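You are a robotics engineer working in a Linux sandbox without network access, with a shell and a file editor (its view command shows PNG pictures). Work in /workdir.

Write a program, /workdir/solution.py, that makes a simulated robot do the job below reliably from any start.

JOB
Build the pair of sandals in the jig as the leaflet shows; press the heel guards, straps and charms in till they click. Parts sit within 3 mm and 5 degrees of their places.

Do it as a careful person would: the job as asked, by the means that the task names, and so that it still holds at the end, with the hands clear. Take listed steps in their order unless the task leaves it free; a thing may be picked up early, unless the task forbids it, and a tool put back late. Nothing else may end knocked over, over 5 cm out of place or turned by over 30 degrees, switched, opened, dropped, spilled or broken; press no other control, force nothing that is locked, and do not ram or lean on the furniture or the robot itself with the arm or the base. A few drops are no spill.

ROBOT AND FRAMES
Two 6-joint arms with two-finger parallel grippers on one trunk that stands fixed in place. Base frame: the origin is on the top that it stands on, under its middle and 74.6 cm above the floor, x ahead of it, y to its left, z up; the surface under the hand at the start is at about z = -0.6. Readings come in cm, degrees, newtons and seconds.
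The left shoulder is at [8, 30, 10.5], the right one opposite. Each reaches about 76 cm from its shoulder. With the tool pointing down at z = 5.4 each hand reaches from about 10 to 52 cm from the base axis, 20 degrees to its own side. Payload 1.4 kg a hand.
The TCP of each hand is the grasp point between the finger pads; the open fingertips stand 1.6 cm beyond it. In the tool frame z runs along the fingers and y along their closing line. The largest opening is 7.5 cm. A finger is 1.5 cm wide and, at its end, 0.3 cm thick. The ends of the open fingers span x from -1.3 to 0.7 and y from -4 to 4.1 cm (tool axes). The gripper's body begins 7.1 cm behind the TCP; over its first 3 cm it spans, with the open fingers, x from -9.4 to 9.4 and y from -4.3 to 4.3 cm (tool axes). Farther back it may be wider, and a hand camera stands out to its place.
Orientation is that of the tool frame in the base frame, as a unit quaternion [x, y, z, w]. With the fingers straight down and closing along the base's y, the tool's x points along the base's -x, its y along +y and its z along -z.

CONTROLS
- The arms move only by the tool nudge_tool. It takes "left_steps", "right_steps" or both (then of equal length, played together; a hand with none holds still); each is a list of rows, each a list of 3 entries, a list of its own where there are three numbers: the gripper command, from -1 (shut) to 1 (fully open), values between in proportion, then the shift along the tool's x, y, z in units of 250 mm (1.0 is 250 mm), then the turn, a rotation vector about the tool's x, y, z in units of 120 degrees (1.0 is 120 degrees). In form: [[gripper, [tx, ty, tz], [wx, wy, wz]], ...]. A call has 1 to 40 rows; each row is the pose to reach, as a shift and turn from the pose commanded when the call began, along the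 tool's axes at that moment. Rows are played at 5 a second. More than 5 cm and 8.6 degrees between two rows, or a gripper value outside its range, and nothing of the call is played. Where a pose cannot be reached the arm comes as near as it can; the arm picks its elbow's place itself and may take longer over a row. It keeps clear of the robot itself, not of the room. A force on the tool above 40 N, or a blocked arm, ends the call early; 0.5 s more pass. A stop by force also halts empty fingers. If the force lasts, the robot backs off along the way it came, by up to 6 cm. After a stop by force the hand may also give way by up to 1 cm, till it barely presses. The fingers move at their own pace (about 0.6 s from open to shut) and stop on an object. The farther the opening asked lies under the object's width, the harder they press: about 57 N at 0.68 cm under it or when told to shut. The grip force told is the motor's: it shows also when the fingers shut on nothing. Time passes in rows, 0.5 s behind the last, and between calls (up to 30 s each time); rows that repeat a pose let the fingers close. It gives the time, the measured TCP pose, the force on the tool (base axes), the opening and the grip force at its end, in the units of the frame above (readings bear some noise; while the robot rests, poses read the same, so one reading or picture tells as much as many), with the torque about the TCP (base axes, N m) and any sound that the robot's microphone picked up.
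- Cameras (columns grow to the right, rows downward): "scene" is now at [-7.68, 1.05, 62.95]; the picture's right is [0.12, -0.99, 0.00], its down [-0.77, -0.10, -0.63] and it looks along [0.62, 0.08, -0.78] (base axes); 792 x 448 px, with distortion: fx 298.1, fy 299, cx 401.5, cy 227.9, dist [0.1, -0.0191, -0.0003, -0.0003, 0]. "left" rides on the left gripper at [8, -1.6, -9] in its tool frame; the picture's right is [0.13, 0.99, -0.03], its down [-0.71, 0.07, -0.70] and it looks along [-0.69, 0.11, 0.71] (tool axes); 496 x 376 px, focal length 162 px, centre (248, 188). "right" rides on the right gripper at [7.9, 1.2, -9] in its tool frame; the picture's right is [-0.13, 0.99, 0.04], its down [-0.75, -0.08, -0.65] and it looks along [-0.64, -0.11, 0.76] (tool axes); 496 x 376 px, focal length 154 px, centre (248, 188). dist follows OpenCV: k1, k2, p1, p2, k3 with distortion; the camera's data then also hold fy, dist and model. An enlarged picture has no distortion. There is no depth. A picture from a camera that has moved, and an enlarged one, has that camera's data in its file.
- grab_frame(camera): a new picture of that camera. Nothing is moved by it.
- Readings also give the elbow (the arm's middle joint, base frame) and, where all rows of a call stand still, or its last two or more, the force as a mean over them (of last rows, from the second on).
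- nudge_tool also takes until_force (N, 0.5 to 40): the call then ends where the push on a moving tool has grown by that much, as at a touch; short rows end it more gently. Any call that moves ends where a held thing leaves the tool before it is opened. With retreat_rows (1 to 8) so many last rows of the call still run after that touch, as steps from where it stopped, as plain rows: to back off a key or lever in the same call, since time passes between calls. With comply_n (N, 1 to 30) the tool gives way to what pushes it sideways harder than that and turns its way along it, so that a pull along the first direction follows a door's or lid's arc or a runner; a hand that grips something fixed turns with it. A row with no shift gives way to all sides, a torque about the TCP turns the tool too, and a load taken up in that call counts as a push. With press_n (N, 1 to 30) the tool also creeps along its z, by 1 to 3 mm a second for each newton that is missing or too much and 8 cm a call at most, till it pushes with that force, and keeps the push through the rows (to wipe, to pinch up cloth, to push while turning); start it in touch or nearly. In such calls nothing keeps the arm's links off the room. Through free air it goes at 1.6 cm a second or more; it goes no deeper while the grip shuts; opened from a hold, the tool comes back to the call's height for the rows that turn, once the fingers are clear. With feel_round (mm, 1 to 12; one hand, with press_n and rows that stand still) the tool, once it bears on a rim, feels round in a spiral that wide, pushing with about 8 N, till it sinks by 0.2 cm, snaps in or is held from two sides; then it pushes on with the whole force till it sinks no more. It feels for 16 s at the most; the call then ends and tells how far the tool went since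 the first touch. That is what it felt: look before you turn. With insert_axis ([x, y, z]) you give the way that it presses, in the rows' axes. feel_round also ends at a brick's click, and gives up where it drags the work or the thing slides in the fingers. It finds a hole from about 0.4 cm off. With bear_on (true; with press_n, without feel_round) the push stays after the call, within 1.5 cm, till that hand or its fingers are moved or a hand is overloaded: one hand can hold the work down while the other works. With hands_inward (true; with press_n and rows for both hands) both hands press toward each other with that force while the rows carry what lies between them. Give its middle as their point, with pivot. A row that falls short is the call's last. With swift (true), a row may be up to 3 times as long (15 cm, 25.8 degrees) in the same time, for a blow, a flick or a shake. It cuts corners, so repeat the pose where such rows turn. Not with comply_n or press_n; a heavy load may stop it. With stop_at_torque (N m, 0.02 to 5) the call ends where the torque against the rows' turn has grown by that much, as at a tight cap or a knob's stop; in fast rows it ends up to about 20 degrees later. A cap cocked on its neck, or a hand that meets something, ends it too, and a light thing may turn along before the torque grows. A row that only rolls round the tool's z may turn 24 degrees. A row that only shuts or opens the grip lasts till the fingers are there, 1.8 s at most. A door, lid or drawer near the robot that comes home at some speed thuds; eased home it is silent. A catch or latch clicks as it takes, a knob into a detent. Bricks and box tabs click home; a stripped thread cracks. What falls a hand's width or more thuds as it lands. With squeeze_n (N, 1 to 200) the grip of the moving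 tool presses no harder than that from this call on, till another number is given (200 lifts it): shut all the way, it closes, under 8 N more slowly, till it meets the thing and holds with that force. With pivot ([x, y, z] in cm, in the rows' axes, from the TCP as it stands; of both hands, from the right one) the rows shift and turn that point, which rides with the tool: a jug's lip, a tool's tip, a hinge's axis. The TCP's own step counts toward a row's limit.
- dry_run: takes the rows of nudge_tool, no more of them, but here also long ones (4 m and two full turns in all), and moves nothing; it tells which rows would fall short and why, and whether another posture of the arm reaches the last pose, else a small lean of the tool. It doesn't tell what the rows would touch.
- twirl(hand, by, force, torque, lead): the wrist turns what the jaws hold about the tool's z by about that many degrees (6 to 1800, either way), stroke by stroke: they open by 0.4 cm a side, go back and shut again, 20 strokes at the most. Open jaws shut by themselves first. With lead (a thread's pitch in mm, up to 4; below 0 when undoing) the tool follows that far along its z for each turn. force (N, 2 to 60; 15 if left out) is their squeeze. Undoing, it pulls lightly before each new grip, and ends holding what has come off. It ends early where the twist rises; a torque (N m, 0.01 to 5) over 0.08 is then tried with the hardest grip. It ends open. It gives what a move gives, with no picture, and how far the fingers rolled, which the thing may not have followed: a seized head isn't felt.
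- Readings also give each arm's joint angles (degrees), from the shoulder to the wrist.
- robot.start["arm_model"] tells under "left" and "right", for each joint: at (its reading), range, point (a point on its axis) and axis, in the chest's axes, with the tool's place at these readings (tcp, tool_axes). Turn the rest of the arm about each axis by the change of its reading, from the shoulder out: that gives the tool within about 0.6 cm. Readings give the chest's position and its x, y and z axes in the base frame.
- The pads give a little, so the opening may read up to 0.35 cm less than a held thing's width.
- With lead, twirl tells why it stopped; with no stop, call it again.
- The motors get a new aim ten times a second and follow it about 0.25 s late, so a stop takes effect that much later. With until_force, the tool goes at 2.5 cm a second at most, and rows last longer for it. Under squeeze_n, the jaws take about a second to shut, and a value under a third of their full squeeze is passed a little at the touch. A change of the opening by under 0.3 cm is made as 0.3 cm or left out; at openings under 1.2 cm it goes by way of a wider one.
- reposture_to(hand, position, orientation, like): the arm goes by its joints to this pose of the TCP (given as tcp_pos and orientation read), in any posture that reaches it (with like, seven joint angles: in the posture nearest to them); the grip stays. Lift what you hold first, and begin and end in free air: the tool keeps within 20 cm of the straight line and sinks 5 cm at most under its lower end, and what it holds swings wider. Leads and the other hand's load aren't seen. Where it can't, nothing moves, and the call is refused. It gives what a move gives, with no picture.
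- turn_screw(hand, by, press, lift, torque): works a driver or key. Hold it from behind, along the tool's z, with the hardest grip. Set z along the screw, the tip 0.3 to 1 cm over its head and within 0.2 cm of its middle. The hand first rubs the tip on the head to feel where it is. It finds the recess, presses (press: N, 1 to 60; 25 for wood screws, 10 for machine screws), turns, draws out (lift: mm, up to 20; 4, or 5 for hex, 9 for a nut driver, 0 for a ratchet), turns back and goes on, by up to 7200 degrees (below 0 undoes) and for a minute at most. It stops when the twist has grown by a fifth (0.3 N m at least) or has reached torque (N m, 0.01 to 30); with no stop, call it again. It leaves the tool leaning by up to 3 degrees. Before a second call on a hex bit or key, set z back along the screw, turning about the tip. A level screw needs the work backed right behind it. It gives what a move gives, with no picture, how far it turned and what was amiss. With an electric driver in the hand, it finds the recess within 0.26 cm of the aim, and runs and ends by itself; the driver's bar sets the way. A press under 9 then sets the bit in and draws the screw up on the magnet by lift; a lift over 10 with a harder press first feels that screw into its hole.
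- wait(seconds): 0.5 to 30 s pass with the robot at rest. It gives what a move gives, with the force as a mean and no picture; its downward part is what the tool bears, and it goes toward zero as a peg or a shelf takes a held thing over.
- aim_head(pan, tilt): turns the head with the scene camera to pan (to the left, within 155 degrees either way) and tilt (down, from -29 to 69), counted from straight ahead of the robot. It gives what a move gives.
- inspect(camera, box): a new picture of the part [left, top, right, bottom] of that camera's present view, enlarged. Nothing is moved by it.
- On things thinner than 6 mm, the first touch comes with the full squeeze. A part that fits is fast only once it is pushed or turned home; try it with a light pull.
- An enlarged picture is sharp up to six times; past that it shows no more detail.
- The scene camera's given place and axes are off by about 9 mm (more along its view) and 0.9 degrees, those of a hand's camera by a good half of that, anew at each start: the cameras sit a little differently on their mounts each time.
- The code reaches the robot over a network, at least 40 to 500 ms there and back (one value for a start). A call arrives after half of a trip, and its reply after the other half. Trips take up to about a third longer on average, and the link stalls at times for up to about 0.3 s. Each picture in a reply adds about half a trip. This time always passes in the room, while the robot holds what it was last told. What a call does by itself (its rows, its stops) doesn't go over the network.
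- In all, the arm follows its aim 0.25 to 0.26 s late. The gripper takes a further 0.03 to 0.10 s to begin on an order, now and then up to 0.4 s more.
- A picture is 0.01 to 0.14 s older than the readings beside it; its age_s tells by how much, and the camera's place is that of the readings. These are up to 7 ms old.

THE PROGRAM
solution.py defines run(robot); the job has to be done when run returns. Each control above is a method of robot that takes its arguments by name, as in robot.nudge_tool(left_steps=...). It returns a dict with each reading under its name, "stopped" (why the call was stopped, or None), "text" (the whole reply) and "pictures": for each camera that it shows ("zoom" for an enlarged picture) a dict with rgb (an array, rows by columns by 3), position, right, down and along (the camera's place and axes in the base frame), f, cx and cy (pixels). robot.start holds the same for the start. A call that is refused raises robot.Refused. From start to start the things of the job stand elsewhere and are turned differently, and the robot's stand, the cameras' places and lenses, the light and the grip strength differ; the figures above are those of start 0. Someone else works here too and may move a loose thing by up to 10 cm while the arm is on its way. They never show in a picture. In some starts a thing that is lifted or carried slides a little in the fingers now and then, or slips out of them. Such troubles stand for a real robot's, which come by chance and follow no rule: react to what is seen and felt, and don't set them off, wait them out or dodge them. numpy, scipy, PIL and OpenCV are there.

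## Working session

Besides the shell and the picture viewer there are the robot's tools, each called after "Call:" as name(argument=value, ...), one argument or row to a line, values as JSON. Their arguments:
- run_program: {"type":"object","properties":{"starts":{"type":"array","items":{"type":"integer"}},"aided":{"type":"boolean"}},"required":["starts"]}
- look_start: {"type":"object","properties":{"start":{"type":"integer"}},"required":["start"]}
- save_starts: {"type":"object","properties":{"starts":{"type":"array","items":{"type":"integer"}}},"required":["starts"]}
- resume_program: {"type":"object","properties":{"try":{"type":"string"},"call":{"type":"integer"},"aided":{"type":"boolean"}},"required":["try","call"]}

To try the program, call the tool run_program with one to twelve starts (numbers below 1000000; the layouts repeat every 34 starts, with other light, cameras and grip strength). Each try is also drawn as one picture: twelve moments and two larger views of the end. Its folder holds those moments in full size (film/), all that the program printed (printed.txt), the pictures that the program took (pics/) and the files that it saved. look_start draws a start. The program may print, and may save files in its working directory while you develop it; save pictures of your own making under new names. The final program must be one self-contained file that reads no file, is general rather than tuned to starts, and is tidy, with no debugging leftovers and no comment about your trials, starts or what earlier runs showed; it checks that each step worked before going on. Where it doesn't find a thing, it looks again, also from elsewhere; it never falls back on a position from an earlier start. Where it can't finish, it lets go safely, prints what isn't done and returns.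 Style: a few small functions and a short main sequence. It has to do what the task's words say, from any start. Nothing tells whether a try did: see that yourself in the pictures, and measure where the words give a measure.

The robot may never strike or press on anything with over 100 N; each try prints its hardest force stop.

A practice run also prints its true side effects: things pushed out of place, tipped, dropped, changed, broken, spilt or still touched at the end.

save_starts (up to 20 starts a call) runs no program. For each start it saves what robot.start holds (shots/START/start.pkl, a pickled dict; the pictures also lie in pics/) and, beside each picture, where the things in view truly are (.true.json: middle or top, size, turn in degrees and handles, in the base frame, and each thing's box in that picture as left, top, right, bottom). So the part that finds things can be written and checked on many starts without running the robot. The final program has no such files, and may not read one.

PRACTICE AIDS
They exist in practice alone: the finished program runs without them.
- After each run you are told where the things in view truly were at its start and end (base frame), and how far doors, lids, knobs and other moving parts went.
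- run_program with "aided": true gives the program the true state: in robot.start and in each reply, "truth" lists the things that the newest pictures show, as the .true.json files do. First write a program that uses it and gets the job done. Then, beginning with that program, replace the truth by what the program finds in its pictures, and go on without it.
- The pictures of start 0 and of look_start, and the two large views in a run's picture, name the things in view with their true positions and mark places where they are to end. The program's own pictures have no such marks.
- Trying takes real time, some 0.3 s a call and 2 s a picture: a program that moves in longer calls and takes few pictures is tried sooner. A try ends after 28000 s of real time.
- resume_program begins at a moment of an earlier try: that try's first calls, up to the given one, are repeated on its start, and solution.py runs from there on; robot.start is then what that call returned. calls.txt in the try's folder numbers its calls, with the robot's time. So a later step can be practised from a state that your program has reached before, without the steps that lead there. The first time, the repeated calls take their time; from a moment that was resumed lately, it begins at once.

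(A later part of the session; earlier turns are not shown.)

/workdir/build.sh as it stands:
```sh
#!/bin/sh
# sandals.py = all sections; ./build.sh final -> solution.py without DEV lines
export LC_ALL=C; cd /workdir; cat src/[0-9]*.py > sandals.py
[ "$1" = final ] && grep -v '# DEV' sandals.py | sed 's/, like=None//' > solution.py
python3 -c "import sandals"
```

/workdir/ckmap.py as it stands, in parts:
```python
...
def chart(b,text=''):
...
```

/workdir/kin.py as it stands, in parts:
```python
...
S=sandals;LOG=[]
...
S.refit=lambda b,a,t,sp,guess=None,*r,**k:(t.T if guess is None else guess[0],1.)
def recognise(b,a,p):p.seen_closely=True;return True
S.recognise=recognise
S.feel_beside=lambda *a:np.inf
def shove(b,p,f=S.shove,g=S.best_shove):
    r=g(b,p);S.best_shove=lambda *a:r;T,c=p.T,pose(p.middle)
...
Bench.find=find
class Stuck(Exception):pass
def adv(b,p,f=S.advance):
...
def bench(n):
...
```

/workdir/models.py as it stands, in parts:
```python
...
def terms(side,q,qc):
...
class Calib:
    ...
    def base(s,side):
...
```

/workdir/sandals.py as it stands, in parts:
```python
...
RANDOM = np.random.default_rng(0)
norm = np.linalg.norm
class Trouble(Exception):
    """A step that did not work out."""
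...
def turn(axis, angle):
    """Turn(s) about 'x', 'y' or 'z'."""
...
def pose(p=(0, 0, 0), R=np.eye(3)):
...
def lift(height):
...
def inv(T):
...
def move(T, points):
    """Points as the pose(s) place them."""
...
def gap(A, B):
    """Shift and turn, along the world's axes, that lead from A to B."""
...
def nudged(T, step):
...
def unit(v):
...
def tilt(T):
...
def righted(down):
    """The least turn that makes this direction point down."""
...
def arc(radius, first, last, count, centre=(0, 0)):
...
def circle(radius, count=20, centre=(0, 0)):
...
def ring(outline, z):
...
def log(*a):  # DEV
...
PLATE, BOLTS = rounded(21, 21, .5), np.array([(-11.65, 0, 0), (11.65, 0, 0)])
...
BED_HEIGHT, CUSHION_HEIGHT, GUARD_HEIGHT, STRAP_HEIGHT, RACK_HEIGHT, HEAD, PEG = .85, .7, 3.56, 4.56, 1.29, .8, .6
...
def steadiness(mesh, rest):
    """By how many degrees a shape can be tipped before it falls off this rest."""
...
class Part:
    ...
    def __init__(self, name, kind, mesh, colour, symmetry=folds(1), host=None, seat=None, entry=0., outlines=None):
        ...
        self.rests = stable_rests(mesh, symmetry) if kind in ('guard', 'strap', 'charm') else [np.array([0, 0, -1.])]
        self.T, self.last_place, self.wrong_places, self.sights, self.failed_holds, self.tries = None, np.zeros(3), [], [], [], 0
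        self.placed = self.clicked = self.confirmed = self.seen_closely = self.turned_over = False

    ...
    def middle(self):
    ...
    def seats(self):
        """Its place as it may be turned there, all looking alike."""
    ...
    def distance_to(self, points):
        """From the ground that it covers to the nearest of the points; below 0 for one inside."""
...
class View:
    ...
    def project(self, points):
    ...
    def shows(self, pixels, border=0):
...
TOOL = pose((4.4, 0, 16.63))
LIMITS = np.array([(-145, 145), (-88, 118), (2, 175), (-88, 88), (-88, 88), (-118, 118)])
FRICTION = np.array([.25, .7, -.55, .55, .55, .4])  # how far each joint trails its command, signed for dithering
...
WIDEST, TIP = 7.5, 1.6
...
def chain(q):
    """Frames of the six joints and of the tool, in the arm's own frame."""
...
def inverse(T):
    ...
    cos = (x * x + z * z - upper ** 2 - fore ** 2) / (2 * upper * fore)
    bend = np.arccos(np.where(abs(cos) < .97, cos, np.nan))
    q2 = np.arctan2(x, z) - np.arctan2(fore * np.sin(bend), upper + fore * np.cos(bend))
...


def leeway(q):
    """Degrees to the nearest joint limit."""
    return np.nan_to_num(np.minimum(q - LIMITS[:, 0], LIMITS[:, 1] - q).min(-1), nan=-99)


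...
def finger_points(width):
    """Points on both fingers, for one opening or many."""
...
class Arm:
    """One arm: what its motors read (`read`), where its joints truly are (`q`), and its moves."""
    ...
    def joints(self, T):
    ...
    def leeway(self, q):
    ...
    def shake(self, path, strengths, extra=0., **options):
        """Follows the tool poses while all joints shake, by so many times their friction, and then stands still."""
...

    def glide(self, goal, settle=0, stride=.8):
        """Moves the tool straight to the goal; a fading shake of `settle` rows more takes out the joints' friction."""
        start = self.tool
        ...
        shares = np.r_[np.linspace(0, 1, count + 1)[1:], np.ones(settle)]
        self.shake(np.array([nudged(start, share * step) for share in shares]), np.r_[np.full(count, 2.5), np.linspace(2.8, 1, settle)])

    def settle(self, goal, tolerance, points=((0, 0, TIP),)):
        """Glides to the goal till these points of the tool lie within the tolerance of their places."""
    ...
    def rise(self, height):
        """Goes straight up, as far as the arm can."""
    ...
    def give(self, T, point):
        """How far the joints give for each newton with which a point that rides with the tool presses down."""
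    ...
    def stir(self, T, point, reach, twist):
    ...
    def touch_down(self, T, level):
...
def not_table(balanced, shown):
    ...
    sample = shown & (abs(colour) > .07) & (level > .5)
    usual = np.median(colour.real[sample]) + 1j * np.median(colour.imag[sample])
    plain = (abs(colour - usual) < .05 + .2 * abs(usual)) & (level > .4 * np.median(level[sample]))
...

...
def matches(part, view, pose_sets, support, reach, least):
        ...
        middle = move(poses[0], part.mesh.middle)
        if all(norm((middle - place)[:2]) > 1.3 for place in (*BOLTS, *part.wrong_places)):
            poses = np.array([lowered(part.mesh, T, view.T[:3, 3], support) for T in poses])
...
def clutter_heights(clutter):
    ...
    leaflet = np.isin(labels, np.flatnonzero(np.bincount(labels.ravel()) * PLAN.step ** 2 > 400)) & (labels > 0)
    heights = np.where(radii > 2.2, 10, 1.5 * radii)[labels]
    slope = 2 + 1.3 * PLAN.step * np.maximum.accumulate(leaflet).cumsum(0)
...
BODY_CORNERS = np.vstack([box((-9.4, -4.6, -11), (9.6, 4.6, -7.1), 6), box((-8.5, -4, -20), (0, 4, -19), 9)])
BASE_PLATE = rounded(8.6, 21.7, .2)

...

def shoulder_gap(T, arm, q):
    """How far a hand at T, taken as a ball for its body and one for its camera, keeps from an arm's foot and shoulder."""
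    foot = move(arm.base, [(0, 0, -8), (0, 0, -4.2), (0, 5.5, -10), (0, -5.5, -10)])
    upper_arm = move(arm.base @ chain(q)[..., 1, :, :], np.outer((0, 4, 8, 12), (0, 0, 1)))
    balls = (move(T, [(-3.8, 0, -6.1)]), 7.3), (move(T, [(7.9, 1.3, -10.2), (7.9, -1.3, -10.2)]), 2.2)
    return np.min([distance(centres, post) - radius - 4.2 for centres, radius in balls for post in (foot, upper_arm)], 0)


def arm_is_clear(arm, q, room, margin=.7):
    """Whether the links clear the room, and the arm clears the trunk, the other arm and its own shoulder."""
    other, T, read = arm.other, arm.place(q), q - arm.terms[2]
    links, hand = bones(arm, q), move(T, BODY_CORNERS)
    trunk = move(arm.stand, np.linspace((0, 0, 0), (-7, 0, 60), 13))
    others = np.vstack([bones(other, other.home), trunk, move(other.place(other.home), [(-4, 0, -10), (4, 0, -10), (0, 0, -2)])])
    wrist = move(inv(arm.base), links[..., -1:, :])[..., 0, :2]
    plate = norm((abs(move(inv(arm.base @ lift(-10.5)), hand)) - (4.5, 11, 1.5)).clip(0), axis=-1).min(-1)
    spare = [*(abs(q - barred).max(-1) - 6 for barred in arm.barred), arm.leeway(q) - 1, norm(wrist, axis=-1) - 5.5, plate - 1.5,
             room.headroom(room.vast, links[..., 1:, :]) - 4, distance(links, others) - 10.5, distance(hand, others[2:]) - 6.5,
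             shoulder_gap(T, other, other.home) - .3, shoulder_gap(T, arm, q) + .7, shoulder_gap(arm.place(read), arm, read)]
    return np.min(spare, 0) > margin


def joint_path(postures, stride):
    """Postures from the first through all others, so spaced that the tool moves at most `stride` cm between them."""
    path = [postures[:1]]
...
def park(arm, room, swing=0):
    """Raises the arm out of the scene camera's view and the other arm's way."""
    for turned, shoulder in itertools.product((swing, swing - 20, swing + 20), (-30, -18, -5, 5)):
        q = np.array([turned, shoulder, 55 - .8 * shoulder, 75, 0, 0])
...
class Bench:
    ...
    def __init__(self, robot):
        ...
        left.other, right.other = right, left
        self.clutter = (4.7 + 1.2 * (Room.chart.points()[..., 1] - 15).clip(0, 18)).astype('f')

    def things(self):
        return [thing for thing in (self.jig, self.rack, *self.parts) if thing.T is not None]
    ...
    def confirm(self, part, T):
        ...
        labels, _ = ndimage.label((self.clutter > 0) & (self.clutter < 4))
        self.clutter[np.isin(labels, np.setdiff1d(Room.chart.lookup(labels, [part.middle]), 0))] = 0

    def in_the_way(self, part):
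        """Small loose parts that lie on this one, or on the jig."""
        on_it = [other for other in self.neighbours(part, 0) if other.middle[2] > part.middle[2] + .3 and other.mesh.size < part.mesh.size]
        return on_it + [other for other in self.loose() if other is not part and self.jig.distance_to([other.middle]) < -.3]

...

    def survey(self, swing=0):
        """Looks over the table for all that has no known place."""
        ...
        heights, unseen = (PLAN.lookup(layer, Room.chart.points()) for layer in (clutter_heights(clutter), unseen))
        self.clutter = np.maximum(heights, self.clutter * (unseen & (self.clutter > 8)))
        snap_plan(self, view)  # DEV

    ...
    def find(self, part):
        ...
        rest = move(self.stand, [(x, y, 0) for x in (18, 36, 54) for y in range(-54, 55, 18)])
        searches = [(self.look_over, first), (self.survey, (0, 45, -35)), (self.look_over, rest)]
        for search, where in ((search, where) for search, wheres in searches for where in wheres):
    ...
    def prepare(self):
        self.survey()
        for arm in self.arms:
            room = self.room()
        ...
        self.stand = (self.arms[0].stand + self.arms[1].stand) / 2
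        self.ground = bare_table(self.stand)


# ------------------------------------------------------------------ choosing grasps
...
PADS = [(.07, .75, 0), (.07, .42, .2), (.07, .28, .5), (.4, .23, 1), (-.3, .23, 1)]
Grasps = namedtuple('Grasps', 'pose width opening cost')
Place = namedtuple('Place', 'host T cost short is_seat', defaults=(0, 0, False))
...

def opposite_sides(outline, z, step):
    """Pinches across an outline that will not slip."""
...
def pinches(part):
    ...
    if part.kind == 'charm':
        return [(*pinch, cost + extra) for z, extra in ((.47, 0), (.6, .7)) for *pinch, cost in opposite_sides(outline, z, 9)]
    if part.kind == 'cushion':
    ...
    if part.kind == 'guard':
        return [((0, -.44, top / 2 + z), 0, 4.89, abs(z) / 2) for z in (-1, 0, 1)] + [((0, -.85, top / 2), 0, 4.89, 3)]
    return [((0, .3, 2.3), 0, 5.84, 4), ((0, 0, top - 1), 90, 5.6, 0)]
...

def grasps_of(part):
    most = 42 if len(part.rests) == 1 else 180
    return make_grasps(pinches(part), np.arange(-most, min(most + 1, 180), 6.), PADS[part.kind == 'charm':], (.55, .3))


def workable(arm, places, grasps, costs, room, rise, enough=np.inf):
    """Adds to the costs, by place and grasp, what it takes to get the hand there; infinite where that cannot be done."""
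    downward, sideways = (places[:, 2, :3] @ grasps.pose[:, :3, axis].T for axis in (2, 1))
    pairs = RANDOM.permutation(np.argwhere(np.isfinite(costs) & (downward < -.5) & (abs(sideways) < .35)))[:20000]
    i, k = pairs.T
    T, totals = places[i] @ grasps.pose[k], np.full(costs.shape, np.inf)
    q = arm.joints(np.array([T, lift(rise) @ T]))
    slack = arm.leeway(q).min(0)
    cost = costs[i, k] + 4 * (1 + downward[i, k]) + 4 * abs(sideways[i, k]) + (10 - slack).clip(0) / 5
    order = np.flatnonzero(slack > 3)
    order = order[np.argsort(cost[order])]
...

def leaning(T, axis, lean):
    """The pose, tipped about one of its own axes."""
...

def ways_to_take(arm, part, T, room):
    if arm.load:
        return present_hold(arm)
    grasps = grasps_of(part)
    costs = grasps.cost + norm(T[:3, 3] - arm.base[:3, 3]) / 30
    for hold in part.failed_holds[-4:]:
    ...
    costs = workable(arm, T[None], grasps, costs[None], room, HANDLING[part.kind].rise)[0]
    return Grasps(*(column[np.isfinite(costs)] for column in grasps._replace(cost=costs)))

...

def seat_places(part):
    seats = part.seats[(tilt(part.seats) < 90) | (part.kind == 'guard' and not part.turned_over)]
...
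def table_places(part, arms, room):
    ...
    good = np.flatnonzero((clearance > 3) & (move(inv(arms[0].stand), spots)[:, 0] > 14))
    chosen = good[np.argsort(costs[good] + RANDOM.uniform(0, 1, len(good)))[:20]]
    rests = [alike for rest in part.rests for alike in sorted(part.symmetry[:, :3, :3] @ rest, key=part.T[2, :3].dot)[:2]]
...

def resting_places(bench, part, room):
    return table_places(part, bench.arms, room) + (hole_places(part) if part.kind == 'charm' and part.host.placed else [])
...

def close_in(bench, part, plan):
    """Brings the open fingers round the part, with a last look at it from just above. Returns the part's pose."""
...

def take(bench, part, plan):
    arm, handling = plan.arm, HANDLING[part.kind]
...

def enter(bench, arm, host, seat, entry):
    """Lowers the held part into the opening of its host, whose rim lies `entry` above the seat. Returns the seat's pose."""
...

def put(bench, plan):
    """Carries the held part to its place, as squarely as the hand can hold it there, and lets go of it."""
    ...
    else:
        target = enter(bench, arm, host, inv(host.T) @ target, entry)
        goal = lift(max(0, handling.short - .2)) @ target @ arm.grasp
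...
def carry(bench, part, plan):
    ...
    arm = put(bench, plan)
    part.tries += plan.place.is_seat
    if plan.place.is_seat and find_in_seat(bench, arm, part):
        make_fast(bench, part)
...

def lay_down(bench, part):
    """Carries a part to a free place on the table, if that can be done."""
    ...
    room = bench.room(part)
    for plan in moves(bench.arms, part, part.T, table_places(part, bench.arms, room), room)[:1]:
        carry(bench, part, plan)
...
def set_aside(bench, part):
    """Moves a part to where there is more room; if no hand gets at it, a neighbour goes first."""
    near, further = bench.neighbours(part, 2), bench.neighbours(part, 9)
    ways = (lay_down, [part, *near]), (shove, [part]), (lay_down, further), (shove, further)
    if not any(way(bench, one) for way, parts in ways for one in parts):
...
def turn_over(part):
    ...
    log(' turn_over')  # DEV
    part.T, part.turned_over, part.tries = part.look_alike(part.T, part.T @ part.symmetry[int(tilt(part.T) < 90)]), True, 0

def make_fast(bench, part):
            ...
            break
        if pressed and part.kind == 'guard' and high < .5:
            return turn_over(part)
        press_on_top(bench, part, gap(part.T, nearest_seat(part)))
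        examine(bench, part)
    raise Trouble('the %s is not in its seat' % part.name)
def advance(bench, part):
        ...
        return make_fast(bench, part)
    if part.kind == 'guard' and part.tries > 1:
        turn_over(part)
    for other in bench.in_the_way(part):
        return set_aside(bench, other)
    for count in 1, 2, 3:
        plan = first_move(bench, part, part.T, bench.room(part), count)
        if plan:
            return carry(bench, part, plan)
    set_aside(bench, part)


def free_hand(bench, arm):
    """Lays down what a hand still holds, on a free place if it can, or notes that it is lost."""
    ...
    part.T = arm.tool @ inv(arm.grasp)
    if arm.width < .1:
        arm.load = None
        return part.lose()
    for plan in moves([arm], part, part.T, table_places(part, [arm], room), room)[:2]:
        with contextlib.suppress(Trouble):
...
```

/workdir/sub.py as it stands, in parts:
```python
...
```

```bash
cd /workdir; export OPENBLAS_NUM_THREADS=1; cp -r src src_047; cat > e.py <<'E'
from sub import *
# A: stretch limit
sub('4_',"(2, 175)","(24, 175)")
sub('4_',"abs(cos) < .97,","abs(cos) < 1,")
sub('4_','''    """Degrees to the nearest joint limit."""
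    return np.nan_to_num(np.minimum(q - LIMITS[:, 0], LIMITS[:, 1] - q).min(-1), nan=-99)''',
'''    """Degrees to the nearest joint limit; those of a nearly straight elbow add little reach and count less."""
    return np.nan_to_num(np.minimum((q - LIMITS[:, 0]) / (1, 1, 3, 1, 1, 1), LIMITS[:, 1] - q).min(-1), nan=-99)''')
# B: clearances
between('6_','def shoulder_gap','def joint_path','''def shoulder_gap(T, arm, q):
    """How far a hand at T, taken as a ball for its body and one for its camera, keeps from an arm's foot and shoulder."""
    foot = move(arm.base, [(0, 0, -8), (0, 0, -4.2), (0, 5.5, -10), (0, -5.5, -10)])
    upper_arm = move(arm.base @ chain(q)[..., 1, :, :], np.outer((0, 2, 4, 6, 8, 12), (0, 0, 1)))
    balls = (move(T, [(-3.8, 0, -6.1)]), 7.3), (move(T, [(7.9, 1.6, -10), (7.9, -1.6, -10)]), 4.2)
    return np.min([distance(centres, post) - radius - 4.2 for centres, radius in balls for post in (foot, upper_arm)], 0)


def arm_is_clear(arm, q, room, margin=.7):
    """Whether the links clear the room, and the arm clears the trunk, the other arm and its own shoulder."""
    other, T, read = arm.other, arm.place(q), q - arm.terms[2]
    links, hand = bones(arm, q), move(T, BODY_CORNERS)
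    trunk = move(arm.stand, np.linspace((0, 0, 0), (-7, 0, 60), 13))
    other_hand = move(other.place(other.home), HAND_BALLS)
    others = np.vstack([bones(other, other.home), trunk, other_hand])
    wrist = move(inv(arm.base), links[..., -1:, :])[..., 0, :2]
    plate = norm((abs(move(inv(arm.base @ lift(-10.5)), hand)) - (4.5, 11, 1.5)).clip(0), axis=-1).min(-1)
    spare = [arm.leeway(q) - 1, norm(wrist, axis=-1) - 5.5, plate - 1.5, room.headroom(room.vast, links[..., 1:, :]) - 4,
             distance(links, others) - 11.5, distance(hand, others[2:]) - 6.5, distance(move(T, HAND_BALLS), other_hand) - 16.5,
             shoulder_gap(T, other, other.home) - .3, shoulder_gap(T, arm, q) + .3, shoulder_gap(arm.place(read), arm, read)]
    return np.min(spare + [abs(q - barred).max(-1) - 6 for barred in arm.barred], 0) > margin


''')
sub('6_',"BASE_PLATE =","HAND_BALLS = np.array([(-3.8, 0, -6.1), (4, 0, -10)])\nBASE_PLATE =")
sub('6_',"itertools.product((swing, swing - 20, swing + 20), (-30, -18, -5, 5))","itertools.product(sorted(range(-60, 61, 10), key=lambda a: abs(a - swing)), (-30, -18, -5, 5))")
# C: clutter
sub('5_',"np.where(radii > 2.2, 10,","np.where(radii > 2.2, 20,")
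sub('5_',"        if all(norm((middle - place)[:2]) > 1.3 for place in (*BOLTS, *part.wrong_places)):","        if view.shows(view.project(middle)) and all(norm((middle - at)[:2]) > 1.3 for at in (*BOLTS, *part.wrong_places)):")
sub('5_',"""    usual = np.median""","""    if not sample.any():
        return sample
    usual = np.median""")
sub('7_',""".clip(0, 18)).astype('f')
""",""".clip(0, 18)).astype('f')
        self.unseen = np.ones(Room.chart.shape, bool)
""")
sub('7_',"""        self.clutter = np.maximum(heights, self.clutter * (unseen & (self.clutter > 8)))
""","""        first_guess = np.maximum(heights, self.clutter * (unseen & (self.clutter > 8)))
        self.clutter = np.where(self.unseen, first_guess, np.where(unseen, self.clutter, np.minimum(heights, self.clutter)))
        self.unseen &= unseen
""")
sub('7_',"def survey(self, swing=0):","def survey(self, swing):")
sub('7_',"(self.survey, (0, 45, -35))","(self.survey, (-30, 0, 50))")
sub('7_',"        self.survey()\n","        self.survey(0)\n")
sub('7_',"""        self.ground = bare_table(self.stand)
""","""        self.ground = bare_table(self.stand)
        self.survey(50)
""")
# D: grasps and planner
between('8_','Grasps = namedtuple','def opposite_sides','''DEEP_PADS = [(.07, 1.5, 0), (.07, 1.1, .7)]
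Grasps = namedtuple('Grasps', 'pose width opening cost')
Place = namedtuple('Place', 'host T cost short is_seat', defaults=(0, 0, False))
Move = namedtuple('Move', 'cost arm grasp width opening place')


''')
between('8_','def grasps_of','def workable','''def grasps_of(part):
    most = 42 if len(part.rests) == 1 else 180
    pitches = np.arange(-most, min(most + 1, 180), 6.)
    if part.kind != 'guard':
        return make_grasps(pinches(part), pitches, PADS[part.kind == 'charm':], (.55, .3))
    across = make_grasps(pinches(part), pitches, DEEP_PADS, (.55, .3))  # it turns out of a shallow pinch
    along = make_grasps([((-GUARD_HEIGHT / 2, y, x), 0, GUARD_HEIGHT, 3) for x, y in arc(2.35, 205, 335, 3)], pitches, PADS[:1], (.55, .3))
    return Grasps(*map(np.concatenate, zip(across, along._replace(pose=turn('y', 90) @ along.pose))))


def selected(grasps, which):
    return Grasps(*(column[which] for column in grasps))


''')
sub('8_',"""for z in (-1, 0, 1)] + [((0, -.85, top / 2), 0, 4.89, 3)]""","""for z in (-1.3, -.6, 0, .6, 1.3)]""")
sub('8_',"def workable(arm, places, grasps, costs, room, rise, enough=np.inf):","def workable(arm, places, grasps, costs, room, rise, enough=np.inf, samples=20000):")
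sub('8_',"""    pairs = RANDOM.permutation(np.argwhere(np.isfinite(costs) & (downward < -.5) & (abs(sideways) < .35)))[:20000]
    i, k = pairs.T
""","""    pairs = np.argwhere(np.isfinite(costs) & (downward < -.5) & ((abs(sideways) < .35) | (grasps.opening == 0)))
    i, k = RANDOM.permutation(pairs)[:samples].T
""")
between('8_','    return Grasps(*(column[np.isfinite(costs)]','def seat_places','''    return selected(grasps._replace(cost=costs), np.isfinite(costs))


def handling_costs(arm, part, places, grasps, room, **limits):
    """By place and grasp: the cost of holding the part there."""
    _, poses, costs, short, is_seat = map(np.array, zip(*places))
    too_narrow = np.outer(is_seat, abs(grasps.pose[:, 0, 1]) > .7) & (part.kind == 'strap')  # squeezed across, it misses its slots
    costs = np.where(too_narrow, np.inf, costs[:, None] + grasps.cost)
    return workable(arm, pose(np.outer(short, (0, 0, 1))) @ poses, grasps, costs, room, HANDLING[part.kind].rise, **limits)


def moves(arms, part, places, room):
    """For the places that the part can be taken to: the best move to each, the cheapest first."""
    found = []
    for arm in arms:
        grasps = ways_to_take(arm, part, room)
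        if len(grasps.pose) and places:
            costs = handling_costs(arm, part, places, grasps, room, enough=400)
            found += [Move(row[k], arm, grasps.pose[k], grasps.width[k], grasps.opening[k], place)
                      for place, row, k in zip(places, costs, costs.argmin(1)) if np.isfinite(row[k])]
    return sorted(found, key=lambda option: option.cost)


''')
sub('8_',"""def ways_to_take(arm, part, T, room):
    if arm.load:
        return present_hold(arm)
    grasps = grasps_of(part)
""","""def ways_to_take(arm, part, room):
    if arm.load:
        return present_hold(arm)
    T, grasps = part.T, grasps_of(part)
""")
sub('8_',"RANDOM.uniform(0, 1, len(good)))[:20]]","RANDOM.uniform(0, 1.5, len(good)))[:10]]")
between('8_','def resting_places',None,'''def slanted(part, place):
    """Ways to let a part go at a slant, from which it sinks onto a place where it lies on its side."""
    along = place.T[:3, 2]
    across = np.cross((0, 0, 1), along)
    for slant in {'charm': [12 * across], 'guard': [42 * across, 90 * along, -90 * along]}.get(part.kind, []):
        T = nudged(place.T @ pose(part.mesh.middle), np.r_[0, 0, 0, slant]) @ pose(-part.mesh.middle)
        if abs(along[2]) < .1:
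            yield place._replace(T=lift(-move(T, part.mesh.hull)[:, 2].min()) @ T, cost=place.cost + 3 + norm(slant) / 10)


def stages(arms, part, room):
    """The part's seat, and then the places from which it takes one, two and three moves to get there."""
    goals = seat_places(part)
    yield goals
    places = table_places(part, arms, room) + (hole_places(part) if part.kind == 'charm' else [])
    grasps = grasps_of(part)
    grasps = selected(grasps, RANDOM.permutation(len(grasps.pose))[:6000])
    for _ in range(3):
        costs = np.full(len(places), np.inf)
        for arm in arms if goals else []:
            onward = handling_costs(arm, part, goals, grasps, room, samples=5000).min(0)
            useful = selected(grasps._replace(cost=onward), np.isfinite(onward))
            costs = np.minimum(costs, handling_costs(arm, part, places, useful, room, samples=5000).min(1, initial=np.inf))
        goals = [place._replace(cost=cost) for place, cost in zip(places, costs) if np.isfinite(cost)]
        goals += [other for place in goals for other in slanted(part, place)]
        yield goals


def next_move(bench, part):
    """The first of the fewest moves that take the part to its seat, if there are any."""
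    room = bench.room(part)
    if any(len(ways_to_take(arm, part, room).pose) for arm in bench.arms):
        for goals in stages(bench.arms, part, room):
            for plan in moves(bench.arms, part, goals, room):
                return plan


def free_slides(bench, part, room):
    """Steps by which a part can slide, with costs that are lower the easier it is to get at afterwards."""
    outline, foot = ring(part.outline, 0), move(part.T, part.mesh.hull)[:, 2].min()
    rim = np.linspace(outline, np.roll(outline, 1, 0), 8).reshape(-1, 3) + (0, 0, foot)
    core = rim - .4 * unit(rim - rim.mean(0))
    space = ndimage.distance_transform_edt(room.fine == 0) * Room.chart.step
    for way, length in itertools.product(ring(circle(1, 24), 0), (2, 4.5, 8)):
        end = part.middle + length * way
        if room.headroom(room.fine, core + way * np.linspace(.5, length, 12)[:, None, None]).min() > -.1:
            reach = min(abs(norm((end - arm.base[:3, 3])[:2]) - 32) for arm in bench.arms)
            yield length * way, 2 * max(reach, 10) - 2 * min(Room.chart.lookup(space, end), 3.5) - length / 2 + RANDOM.uniform(0, 3)


def touch_points(part, way, heights):
    """Where the shut fingertips start to slide a part, with costs: on top of one that cannot topple, else behind it."""
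    if part.kind in ('charm', 'strap'):
        corners = move(part.T, part.mesh.hull) - part.middle
        behind = part.middle + way * (corners @ way).min() + (0, 0, corners[:, 2].min())
        return [(behind - back * way, back) for back in (1.2, 2, 3)]
    offsets = (0, -4, 4) if part.outlines else (0,)
    points = move(part.T, part.mesh.centre_of_mass + np.outer(offsets, (0, 1, 0)))
    points[:, 2] = Room.chart.lookup(heights, points)
    return zip(points, np.abs(offsets))


def best_slide(bench, part):
    """A way to slide a part to where it is easier to get at: the arm, its tool's first pose, and the step."""
    room, without, heights = bench.room(), bench.room(part), bench.heights()
    options = [(point, step, cost + extra) for step, cost in free_slides(bench, part, without)
               for point, extra in touch_points(part, unit(step), heights)]
    best = np.inf, None
    for arm in bench.arms if options else []:
        points, steps, costs = map(np.array, zip(*options))
        aside, lean, twist = RANDOM.uniform((-40, -25, -120), (40, 58, 120), (800, 3)).T
        poses = turn('z', aside) @ natural(arm, part.middle, lean, twist) @ pose((-.07, 0, -TIP))
        poses[:, 2, 3] += .45 - move(poses, finger_points(0))[..., 2].min(1)
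        grasps = Grasps(poses, *np.zeros((3, len(poses))))
        edge_on = (part.kind in ('charm', 'strap')) * (1 - abs(unit(steps) @ unit(poses[:, :3, 1] * (1, 1, 0)).T))
        totals = workable(arm, pose(points), grasps, costs[:, None] + 10 * edge_on, room, HANDLING[part.kind].rise, 2000)
        for share in (1, .5):
            totals[np.isinf(workable(arm, pose(points + share * steps), grasps, totals, without, 1))] = np.inf
        i, k = np.unravel_index(totals.argmin(), totals.shape)
        if totals[i, k] < best[0]:
            best = totals[i, k], (arm, pose(points[i]) @ poses[k], steps[i])
    return best[1]
''')
# skills
sub('4_','''    def glide(self, goal, settle=0, stride=.8):
        """Moves the tool straight to the goal; a fading shake of `settle` rows more takes out the joints' friction."""''',
'''    def glide(self, goal, settle=0, stride=.8, extra=0.):
        """Moves the tool straight to the goal; a fading shake of `settle` rows more takes out the joints' friction."""''')
sub('4_',"""        self.shake(np.array([nudged(start, share * step) for share in shares]), np.r_[np.full(count, 2.5), np.linspace(2.8, 1, settle)])""",
"""        path = np.array([nudged(start, share * step) for share in shares])
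        self.shake(path, np.r_[np.full(count, 2.5), np.linspace(2.8, 1, settle)], extra)""")
between('9_','def close_in','def take(','''def approach(bench, arm, part, grasp, opening):
    """Brings the hand over the part and takes a last look at it from there. Returns the part's pose."""
    above, supposed = lift(HANDLING[part.kind].rise) @ part.T @ grasp, part.T
    bench.go(arm, arm.joints(above), opening)
    arm.glide(above, 4)
    T, share = refit(bench, arm, part, (.25, .25, .15, 2, 2, 5))
    if share > .58:
        return T
    if recognise(bench, arm, part) and (abs(gap(supposed, part.T)) < (1, 1, .5, 12, 12, 12)).all():
        return part.T
    part.seen_closely = False
    raise Trouble('the %s has moved' % part.name)


def close_in(bench, part, plan):
    """Brings the open fingers round the part, feeling for the height of a small one. Returns the part's pose."""
    arm = plan.arm
    T = approach(bench, arm, part, plan.grasp, plan.opening)
    arm.glide(lift(HANDLING[part.kind].rise - .6) @ T @ plan.grasp, 3)
    higher = feel_beside(bench, arm, part, T @ plan.grasp) if part.mesh.size < 5 else np.inf
    log('  felt', higher)  # DEV
    if abs(higher) < .55:
        felt = lift(part.middle[2] + higher - move(T, part.mesh.middle)[2]) @ T
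        T, share = refit(bench, arm, part, (.3, .3, .04, 2, 2, 5), [felt])
        if share < .48:
            part.seen_closely = False
            raise Trouble('the %s has moved' % part.name)
    arm.settle(T @ plan.grasp, .1 if part.kind == 'charm' else .13)
    return T


''')
between('9_','def enter(','def put(','''def enter(bench, arm, host, seat):
    """Lowers the held part into the opening of its host, stirring if it catches. Returns the seat's pose."""
    part, target = arm.load, host.T @ seat
    for _ in range(4):
        arm.glide(lift(part.entry + .55) @ target @ arm.grasp, 6)
        check_hold(bench, arm)
        target = locate(bench, arm, host) @ seat
        rim = lift(part.entry) @ target @ arm.grasp
        corners = move(inv(arm.grasp), part.mesh.hull[move(target, part.mesh.hull)[:, 2].argsort()[:40]])
        arm.settle(lift(.25) @ rim, .09, corners)
        arm.glide(lift(-.5) @ rim, 6, .2)
        for reach in (.12, .22, 0):
            depth = (move(rim, corners) - move(arm.tool, corners))[:, 2].mean()
            log('  depth', depth, gap(rim, arm.tool))  # DEV
            if depth > min(.25, move(rim, finger_points(arm.width))[:, 2].min() - move(rim, corners)[:, 2].min() - .15):
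                return target
            if reach:
                arm.stir(lift(-depth) @ rim, move(rim, corners).mean(0), reach, 32 * reach / part.mesh.size * (part.kind != 'charm'))
    raise Trouble('the %s does not go into the %s' % (part.name, host.name))


def hook_in(bench, arm, host, seat):
    """Sets a heel guard's back behind the footbed and rights it, which guides it into its slot. Returns the seat's pose."""
    part, target = arm.load, host.T @ seat

    def tool(ahead, height, lean):
        back = pose(move(target, part.mesh.middle) + (0, -1, -GUARD_HEIGHT / 2))
        return pose((0, ahead, part.entry + height)) @ back @ turn('x', lean) @ inv(back) @ target @ arm.grasp
    for _ in range(3):
        arm.glide(tool(-.3, .6, 14), 6)
        check_hold(bench, arm)
        target = locate(bench, arm, host) @ seat
        foot = part.mesh.hull[move(target, part.mesh.hull)[:, 2] < move(target, part.mesh.middle)[2]]
        arm.settle(tool(-.3, .3, 14), .09, move(inv(arm.grasp), foot))
        for step in (.15, .08, 14), (.1, -.45, 14), (.03, -.6, 0):
            arm.glide(tool(*step), 6, .3)
        check_hold(bench, arm)
        depth = part.entry - (move(part.T, foot) - move(target, foot))[:, 2].max()
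        log('  depth', depth, gap(target, part.T))  # DEV
        if depth > .2 and norm(gap(target, part.T)[3:]) < 12:
            return target
        arm.rise(1)
    raise Trouble('the %s does not go into the %s' % (part.name, host.name))


''')
sub('9_',"target = enter(bench, arm, host, inv(host.T) @ target, entry)","target = (hook_in if part.kind == 'guard' else enter)(bench, arm, host, inv(host.T) @ target)")
sub('9_',"    part.tries += plan.place.is_seat\n","")
between('9_','def shove(','def lay_down','''def slide(bench, part):
    """Slides a part a little way with the shut fingers, if that can be done."""
    if not part.seen_closely:
        examine(bench, part)
    plan = best_slide(bench, part)
    if plan:
        arm, T, step = plan
        log(' shove', part.name, arm.side, part.middle, step, 180 - tilt(T), 'side', T[2, 1])  # DEV
        grasp, from_behind = inv(part.T) @ T, part.kind in ('charm', 'strap')
        T = pose(gap(part.T @ pose(part.mesh.middle), approach(bench, arm, part, grasp, 0) @ pose(part.mesh.middle))[:3]) @ T
        lowest = move(T, finger_points(0))[:, 2].min()
        arm.settle(T, .2)
        T = lift(arm.touch_down(T, lowest - .45) - lowest + .25 * from_behind) @ T
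        pressure = 0 if from_behind else 2.5 * arm.give(T, move(T, (0, 0, TIP)))
        arm.glide(T, 2, extra=pressure)
        arm.glide(pose(step) @ T, 2, .3, pressure)
        arm.rise(HANDLING[part.kind].rise)
        part.T, part.seen_closely = pose(step - .7 * unit(step)) @ part.T, False
        return True


''')
sub('9_',"(shove, [part]), (lay_down, further), (shove, further)","(slide, [part]), (lay_down, further), (slide, further)")
sub('9_',"bench.neighbours(part, 9)","bench.neighbours(part, 13)")
sub('9_',"""        if pressed and part.kind == 'guard' and high < .5:
            return turn_over(part)
        press_on_top(bench, part, gap(part.T, nearest_seat(part)))
""","""        if part.kind == 'guard' and (pressed and high < .5 or part.presses > 4):
            return turn_over(part)
        press_on_top(bench, part, gap(part.T, nearest_seat(part)))
        part.presses += 1
""")
sub('9_',"part.turned_over, part.tries =","part.turned_over, part.presses =")
sub('2_',"self.tries","self.presses")
between('9_',"    if part.kind == 'guard' and part.tries > 1:",'def free_hand','''    for other in bench.in_the_way(part):
        return set_aside(bench, other)
    plan = next_move(bench, part)
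    return carry(bench, part, plan) if plan else set_aside(bench, part)


''')
sub('9_',"moves(bench.arms, part, part.T, table_places","moves(bench.arms, part, table_places")
sub('9_',"moves([arm], part, part.T, table_places","moves([arm], part, table_places")
sub('9_',"    if arm.width < .1:\n","    if arm.width < .1 or arm.reply[arm.side + '_gripper_force'] < .25:\n")
sub('7_','''        """Small loose parts that lie on this one, or on the jig."""''','''        """Small loose parts that lie on this one or on the jig, or behind the jig where a strap would bar the way to them."""''')
sub('7_',"""        return on_it + [other for other in self.loose() if other is not part and self.jig.distance_to([other.middle]) < -.3]""",
"""        others = [other for other in self.loose() if other is not part]
        behind = [other for other in others if part.kind == 'strap' and other.kind == 'charm' and other.middle[1] > 9]
        return on_it + [other for other in others if self.jig.distance_to([other.middle]) < -.3] + behind""")
E
python3 e.py && ./build.sh && python3 - <<'E'
import re
s=open('/workdir/kin.py').read()
a=s.index('def shove');b=s.index('class Stuck')
s=s[:a]+'''def slide(b,p,f=S.slide):
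    if f(b,p):c=pose(p.middle);p.T=c@turn('z',RANDOM.uniform(-25,25)*(p.mesh.size<5))@inv(c)@p.T;return True
S.slide=slide
def td(s,T,level):return level
Arm.touch_down=td
def find(s,p):raise Trouble('LOST '+p.name)
Bench.find=find
'''+s[b:]
open('/workdir/kin.py','w').write(s)
E
ls layouts; (timeout 550 python3 kin.py 9 11 -v > /tmp/k1.txt 2>&1 & timeout 550 python3 kin.py 12 13 -v > /tmp/k2.txt 2>&1; wait); cat /tmp/k1.txt /tmp/k2.txt | grep -v "^ direct" | sed 's/\([0-9]\)\.[0-9]*/\1/g; s/  */ /g; s/pad.*//' | cut -c1-150
```

```text
11.pkl
12.pkl
13.pkl
2.pkl
3.pkl
6.pkl
7.pkl
8.pkl
9.pkl
 aside blue ball charm left 10 None [-41 2] tilt 0 0 tool 0 0 
 aside left sole right 7 None [44 -7] tilt 0 0 tool 6 6 
 shove right square cushion right [-25 -18 0] [2 7 0 ] 53 side 0
TROUBLE left footbed no hand gets at the purple flower charm
TROUBLE left footbed no hand gets at the purple flower charm
TROUBLE left footbed no hand gets at the purple flower charm
 aside orange heel guard left 29 None [ 6 -18] tilt 90 90 tool 30 36 
 aside orange heel guard right 12 None [37 -4] tilt 90 0 tool 42 48 
 aside teal heel guard right 26 None [28 -7] tilt 90 90 tool 24 24 
 aside teal heel guard right 10 None [29 -6] tilt 90 0 tool 42 48 
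 shove white cloud charm left [-5 11 0] [-8 0 0] 20 side 0
 shove white cloud charm left [-12 11 0] [1 1 0 ] 21 side 0
 shove white cloud charm left [-12 12 0] [-1 -1 0 ] 13 side 0
 shove white cloud charm left [-13 12 0] [1 0 0 ] 33 side 0
 shove white cloud charm left [-12 12 0] [-2 -3 0 ] 29 side 0
 aside orange strap left 5 None [-26 1] tilt 0 0 tool 18 18 
 aside white cloud charm left 19 None [26 -8 ] tilt 90 90 tool 42 42 
 aside red heart charm right 19 None [39 -4] tilt 90 90 tool 42 42 
 aside white cloud charm left 15 strap [-5 1] tilt 90 0 tool 42 48 
 aside red heart charm right 16 None [24 -5] tilt 90 46 tool 0 43 
TROUBLE purple flower charm no hand gets at the purple flower charm
TROUBLE purple flower charm no hand gets at the purple flower charm
TROUBLE purple flower charm no hand gets at the purple flower charm
9 59s 33 moves [1 shove right square] FAIL left footbed: {'nohand purple flower'} [5 shove orange strap] FAIL purple flower: {'nohand it'}
 aside purple flower charm left 11 None [-34 -32] tilt 0 0 tool 12 12 
 aside right sole left 8 None [-41 -21] tilt 0 0 tool 18 18 
 aside orange heel guard left 21 None [ 21 -16] tilt 90 90 tool 6 6 
 aside orange heel guard right 9 None [ 19 -16] tilt 90 179 tool 42 47 
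 shove teal heel guard left [ 9 22 1] [ 5 -5 0 ] 32 side 0
 aside teal heel guard right 10 None [ 22 -13 ] tilt 89 0 tool 41 48 
 aside blue ball charm left 11 None [ 19 -19 ] tilt 0 0 tool 24 24 
 aside yellow star charm left 15 None [-23 -12] tilt 0 0 tool 42 42 
 aside white cloud charm left 15 None [26 -9] tilt 90 90 tool 0 0 
 aside white cloud charm left 14 strap [-5 1] tilt 90 0 tool 42 48 
 aside red heart charm left 16 None [ 19 -18] tilt 90 46 tool 0 43 
11 36s 29 moves [1 shove teal guard]
 aside blue ball charm right 10 None [34 6] tilt 0 0 tool 18 18 
 aside red heart charm left 13 None [ -0 -15 ] tilt 46 46 tool 7 7 
 shove right round cushion left [ 1 25 0] [-4 -6 0 ] 33 side 0
 aside white cloud charm right 20 None [-22 -4] tilt 90 90 tool 36 36 
 aside orange heel guard left 28 None [-42 -1] tilt 90 90 tool 30 30 
 aside orange heel guard left 11 None [-38 2] tilt 90 0 tool 42 48 
 aside teal heel guard right 12 None [47 -0] tilt 90 0 tool 42 48 
 aside green diamond charm left 12 None [-32 1] tilt 0 0 tool 30 30 
 aside white cloud charm left 15 None [-44 -2] tilt 90 90 tool 0 0 
 aside white cloud charm left 12 strap [-5 1] tilt 90 0 tool 42 48 
12 33s 28 moves [1 shove right round]
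 aside red heart charm left 13 None [17 -7] tilt 90 46 tool 36 7 
 aside left sole right 6 None [ 24 -14] tilt 0 0 tool 0 0 
 aside right sole left 6 None [-40 -13] tilt 0 0 tool 0 0 
 shove left round cushion left [-10 -17 0] [-4 6 0 ] 13 side 0
 aside white cloud charm left 15 None [ 27 -15] tilt 90 90 tool 0 0 
 aside orange heel guard left 23 None [-32 -10 ] tilt 90 90 tool 6 6 
 aside orange heel guard left 10 None [-35 -12] tilt 90 179 tool 42 47 
TROUBLE teal heel guard no hand gets at the teal heel guard
TROUBLE teal heel guard no hand gets at the teal heel guard
TROUBLE teal heel guard no hand gets at the teal heel guard
 aside blue ball charm left 11 None [31 -3 ] tilt 0 0 tool 24 24 
 aside green diamond charm left 12 None [-33 -11 ] tilt 0 0 tool 36 36 
 aside orange strap right 6 None [ 17 -16] tilt 0 0 tool 0 0 
 aside white cloud charm right 15 None [ 23 -17] tilt 90 90 tool 0 0 
 aside white cloud charm right 15 None [ 24 -16 ] tilt 90 90 tool 0 0 
 aside white cloud charm right 15 None [ 26 -14] tilt 90 90 tool 0 0 
 aside white cloud charm right 15 None [ 24 -13] tilt 90 90 tool 0 0 
 aside white cloud charm left 16 None [ 24 -15] tilt 90 90 tool 0 0 
 aside white cloud charm left 14 strap [-5 1] tilt 90 0 tool 42 48 
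13 60s 33 moves [1 shove left round] FAIL teal guard: {'nohand it'}
```

```bash
cd /workdir; export OPENBLAS_NUM_THREADS=1; cat > e.py <<'E'
from sub import *
sub('6_',"def shoulder_gap(T, arm, q):","def shoulder_gap(T, arm, q, body=7.3, camera=2.2):")
sub('6_',"    balls = (move(T, [(-3.8, 0, -6.1)]), 7.3), (move(T, [(7.9, 1.6, -10), (7.9, -1.6, -10)]), 4.2)","    balls = (move(T, [(-3.8, 0, -6.1)]), body), (move(T, [(7.9, 1.3, -10.2), (7.9, -1.3, -10.2)]), camera)")
sub('6_',"np.outer((0, 2, 4, 6, 8, 12)","np.outer((0, 4, 8, 12)")
sub('6_',"shoulder_gap(T, arm, q) + .3,","shoulder_gap(T, arm, q, 6.4, 3.4),")
between('8_','def workable','def leaning','''def workable(arm, places, grasps, costs, room, rise, enough=np.inf, one_per=None):
    """Adds to the costs, by place and grasp, what it takes to get the hand there; infinite where that cannot be done.

    The cheapest pairs are tried first, till there are enough, and if asked only till there is one per 'place' or 'grasp'.
    """
    downward, sideways = (places[:, 2, :3] @ grasps.pose[:, :3, axis].T for axis in (2, 1))
    pairs = np.argwhere(np.isfinite(costs) & (downward < -.5) & ((abs(sideways) < .35) | (grasps.opening == 0)))
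    i, k = pairs[RANDOM.permutation(len(pairs))[:20000]].T
    T, totals = places[i] @ grasps.pose[k], np.full(costs.shape, np.inf)
    q = arm.joints(np.array([T, lift(rise) @ T]))
    slack = arm.leeway(q).min(0)
    cost = costs[i, k] + 4 * (1 + downward[i, k]) + 4 * abs(sideways[i, k]) + (10 - slack).clip(0) / 5
    order, key = np.flatnonzero(slack > 3), {'place': i, 'grasp': k, None: np.arange(len(i))}[one_per]
    order = order[room.headroom(room.wide, move(T[order], BODY_CORNERS)) > .2]
    order = order[np.argsort(cost[order])]
    while len(order) and enough > 0:
        n = order[:200]
        fingers = move(T[n], finger_points(grasps.opening[k[n]]))
        free = np.minimum(room.headroom(room.fine, fingers), room.headroom(room.wide, move(T[n], BODY)) - .2)
        cost[n] += 4 * (.3 - free).clip(0) + (.3 - room.headroom(room.wide, fingers)).clip(0, .5)
        n = n[free > .04]
        n = n[arm_is_clear(arm, q[:, n], room).all(0)]
        totals[i[n], k[n]] = cost[n]
        order, enough = order[200:][~np.isin(key[order[200:]], key[n])], enough - len(n)
    return totals


''')
sub('8_',"grasps, room, samples=5000).min(0)","grasps, room, one_per='grasp').min(0)")
sub('8_',"useful, room, samples=5000)","useful, room, one_per='place')")
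sub('8_',"def best_slide(bench, part):","def best_slide(bench, part):")
E
python3 e.py && ./build.sh; cat > K <<'E'
#!/bin/bash
# K "layouts A" "layouts B" [flags] : two offline planner runs side by side
export OPENBLAS_NUM_THREADS=1; cd /workdir
(timeout 560 python3 kin.py $1 $3 > /tmp/k1.txt 2>&1 & timeout 560 python3 kin.py $2 $3 > /tmp/k2.txt 2>&1; wait); cat /tmp/k1.txt /tmp/k2.txt | grep -v "^ direct" | sed 's/\([0-9]\)\.[0-9]*/\1/g; s/  */ /g; s/pad.*//; s/ charm//; s/ heel//' | cut -c1-220
E
chmod +x K; ./K "9 2 3 6 7" "13 8 12 11"
```

```text
9 43s 34 moves [1 shove right square] FAIL left footbed: {'nohand it', 'no clear way for the left arm'} [3 shove orange strap]
2 23s 25 moves [1 shove orange strap]
3 41s 32 moves 
6 33s 31 moves 
7 30s 28 moves 
13 39s 29 moves FAIL teal guard: {'nohand it'}
8 169s 52 moves [1 shove right round] [1 shove orange strap] FAIL green diamond: set()
12 32s 28 moves [1 shove right round]
11 38s 30 moves [1 shove teal guard]
```

```bash
cd /workdir; export OPENBLAS_NUM_THREADS=1; cat > /tmp/a.py <<'E'
import sys;sys.path.insert(0,'/workdir')
from kin import *
np.set_printoptions(precision=2,suppress=True,linewidth=200)
b=bench(8)
for p in b.parts[:12]:p.T=p.seats[0];p.placed=True
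for p in b.parts[12:]:print(p.name,[(round(float(tilt(righted(r)))),round(float(steadiness(p.mesh,r)))) for r in p.rests])
p=b.parts[15];room=b.room(p)
for a in b.arms:
    g=ways_to_take(a,p,room);print(a.side,np.unique((180-tilt(p.T@g.pose)).round(),return_counts=True))
import collections
for goals in stages(b.arms,p,room):
    print(len(goals),collections.Counter(round(float(tilt(g.T))) for g in goals),len(moves(b.arms,p,goals,room)))
b=bench(13)
for p in b.parts[:9]:p.T=p.seats[0];p.placed=True
p=b.parts[9];print(p.middle,p.T[:3,2],b.arms[0].base[:3,3],len(list(free_slides(b,p,b.room(p)))),list(touch_points(p,None,b.heights())),Room.chart.lookup(b.room().fine,p.middle),Room.chart.lookup(b.clutter,p.outline))
E
python3 /tmp/a.py
```

```text
white cloud charm [(180, 47), (90, 37), (90, 6), (90, 6), (90, 12), (51, 5), (51, 5), (38, 5), (38, 5), (90, 5), (90, 5), (0, 7)]
blue ball charm [(180, 60), (90, 8), (43, 7), (0, 8)]
yellow star charm [(180, 58), (90, 26), (45, 19), (0, 8)]
green diamond charm [(180, 60), (90, 32), (47, 20), (0, 8)]
red heart charm [(180, 53), (90, 31), (90, 36), (90, 35), (47, 13), (57, 7), (57, 7), (39, -2), (39, -2), (90, 6), (90, 6), (0, 2)]
purple flower charm [(180, 58), (90, 24), (46, 16), (0, 8)]
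left (array([ 0.,  6., 12., 18.]), array([138,  90,  78,  31]))
right (array([ 0.,  6., 12., 18.]), array([28, 10, 30,  5]))
4 Counter({0: 4}) 0
381 Counter({47: 237, 0: 144}) 0
772 Counter({47: 240, 90: 194, 102: 194, 0: 144}) 0
833 Counter({47: 239, 90: 225, 102: 225, 0: 144}) 0
[-20.57 -21.55   1.05] [0.3  0.95 0.  ] [ -7.17 -28.46  11.26] 0 [(array([-20.58, -21.55,   0.34]), np.int64(0))] 0.33896378 [0.   0.   0.   0.   0.   0.   0.   0.   1.52 1.52 1.52 1.52 1.52 0.   0.   0.   0.  ]
```

```bash
cd /workdir; export OPENBLAS_NUM_THREADS=1; cat > e.py <<'E'
from sub import *
sub('8_',"""        return [(*pinch, cost + extra) for z, extra in ((.47, 0), (.6, .7)) for *pinch, cost in opposite_sides(outline, z, 9)]""",
"""        heights = (.47, .6 if tilt(part.T) < 135 else .27)
        return [(*pinch, cost + extra) for z, extra in zip(heights, (0, .7)) for *pinch, cost in opposite_sides(outline, z, 9)]""")
sub('7_',"Room.chart.lookup(labels, [part.middle])","Room.chart.lookup(labels, [part.middle[:2], *part.outline])")
E
python3 e.py; ./build.sh; sed -i 's/^def recognise(b,a,p):p.seen_closely=True;return True/def recognise(b,a,p):\n    if not in_its_host(p):\n        r=np.concatenate(p.symmetry[:,:3,:3]@np.transpose(p.rests),1).T@p.T[:3,:3].T;m=pose(p.middle);p.T=m@righted(r[r[:,2].argmin()])@inv(m)@p.T\n    b.confirm(p,p.T);return True/' kin.py; ./K "13" "8"; ./K 9 "" -v | grep -i "footbed\|flower"
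```

```text
13 39s 31 moves 
8 43s 34 moves [1 shove right round] [1 shove orange strap]
 aside purple flower left 10 None [ 5 -21] tilt 0 0 tool 12 12 
TROUBLE left footbed no clear way for the left arm
 aside purple flower left 12 None [ 9 -23] tilt 0 0 tool 36 36 
TROUBLE left footbed no hand gets at the left footbed
TROUBLE left footbed no hand gets at the left footbed
9 45s 37 moves [1 shove right square] FAIL left footbed: {'no clear way for the left arm', 'nohand it'} [7 shove orange strap]
```

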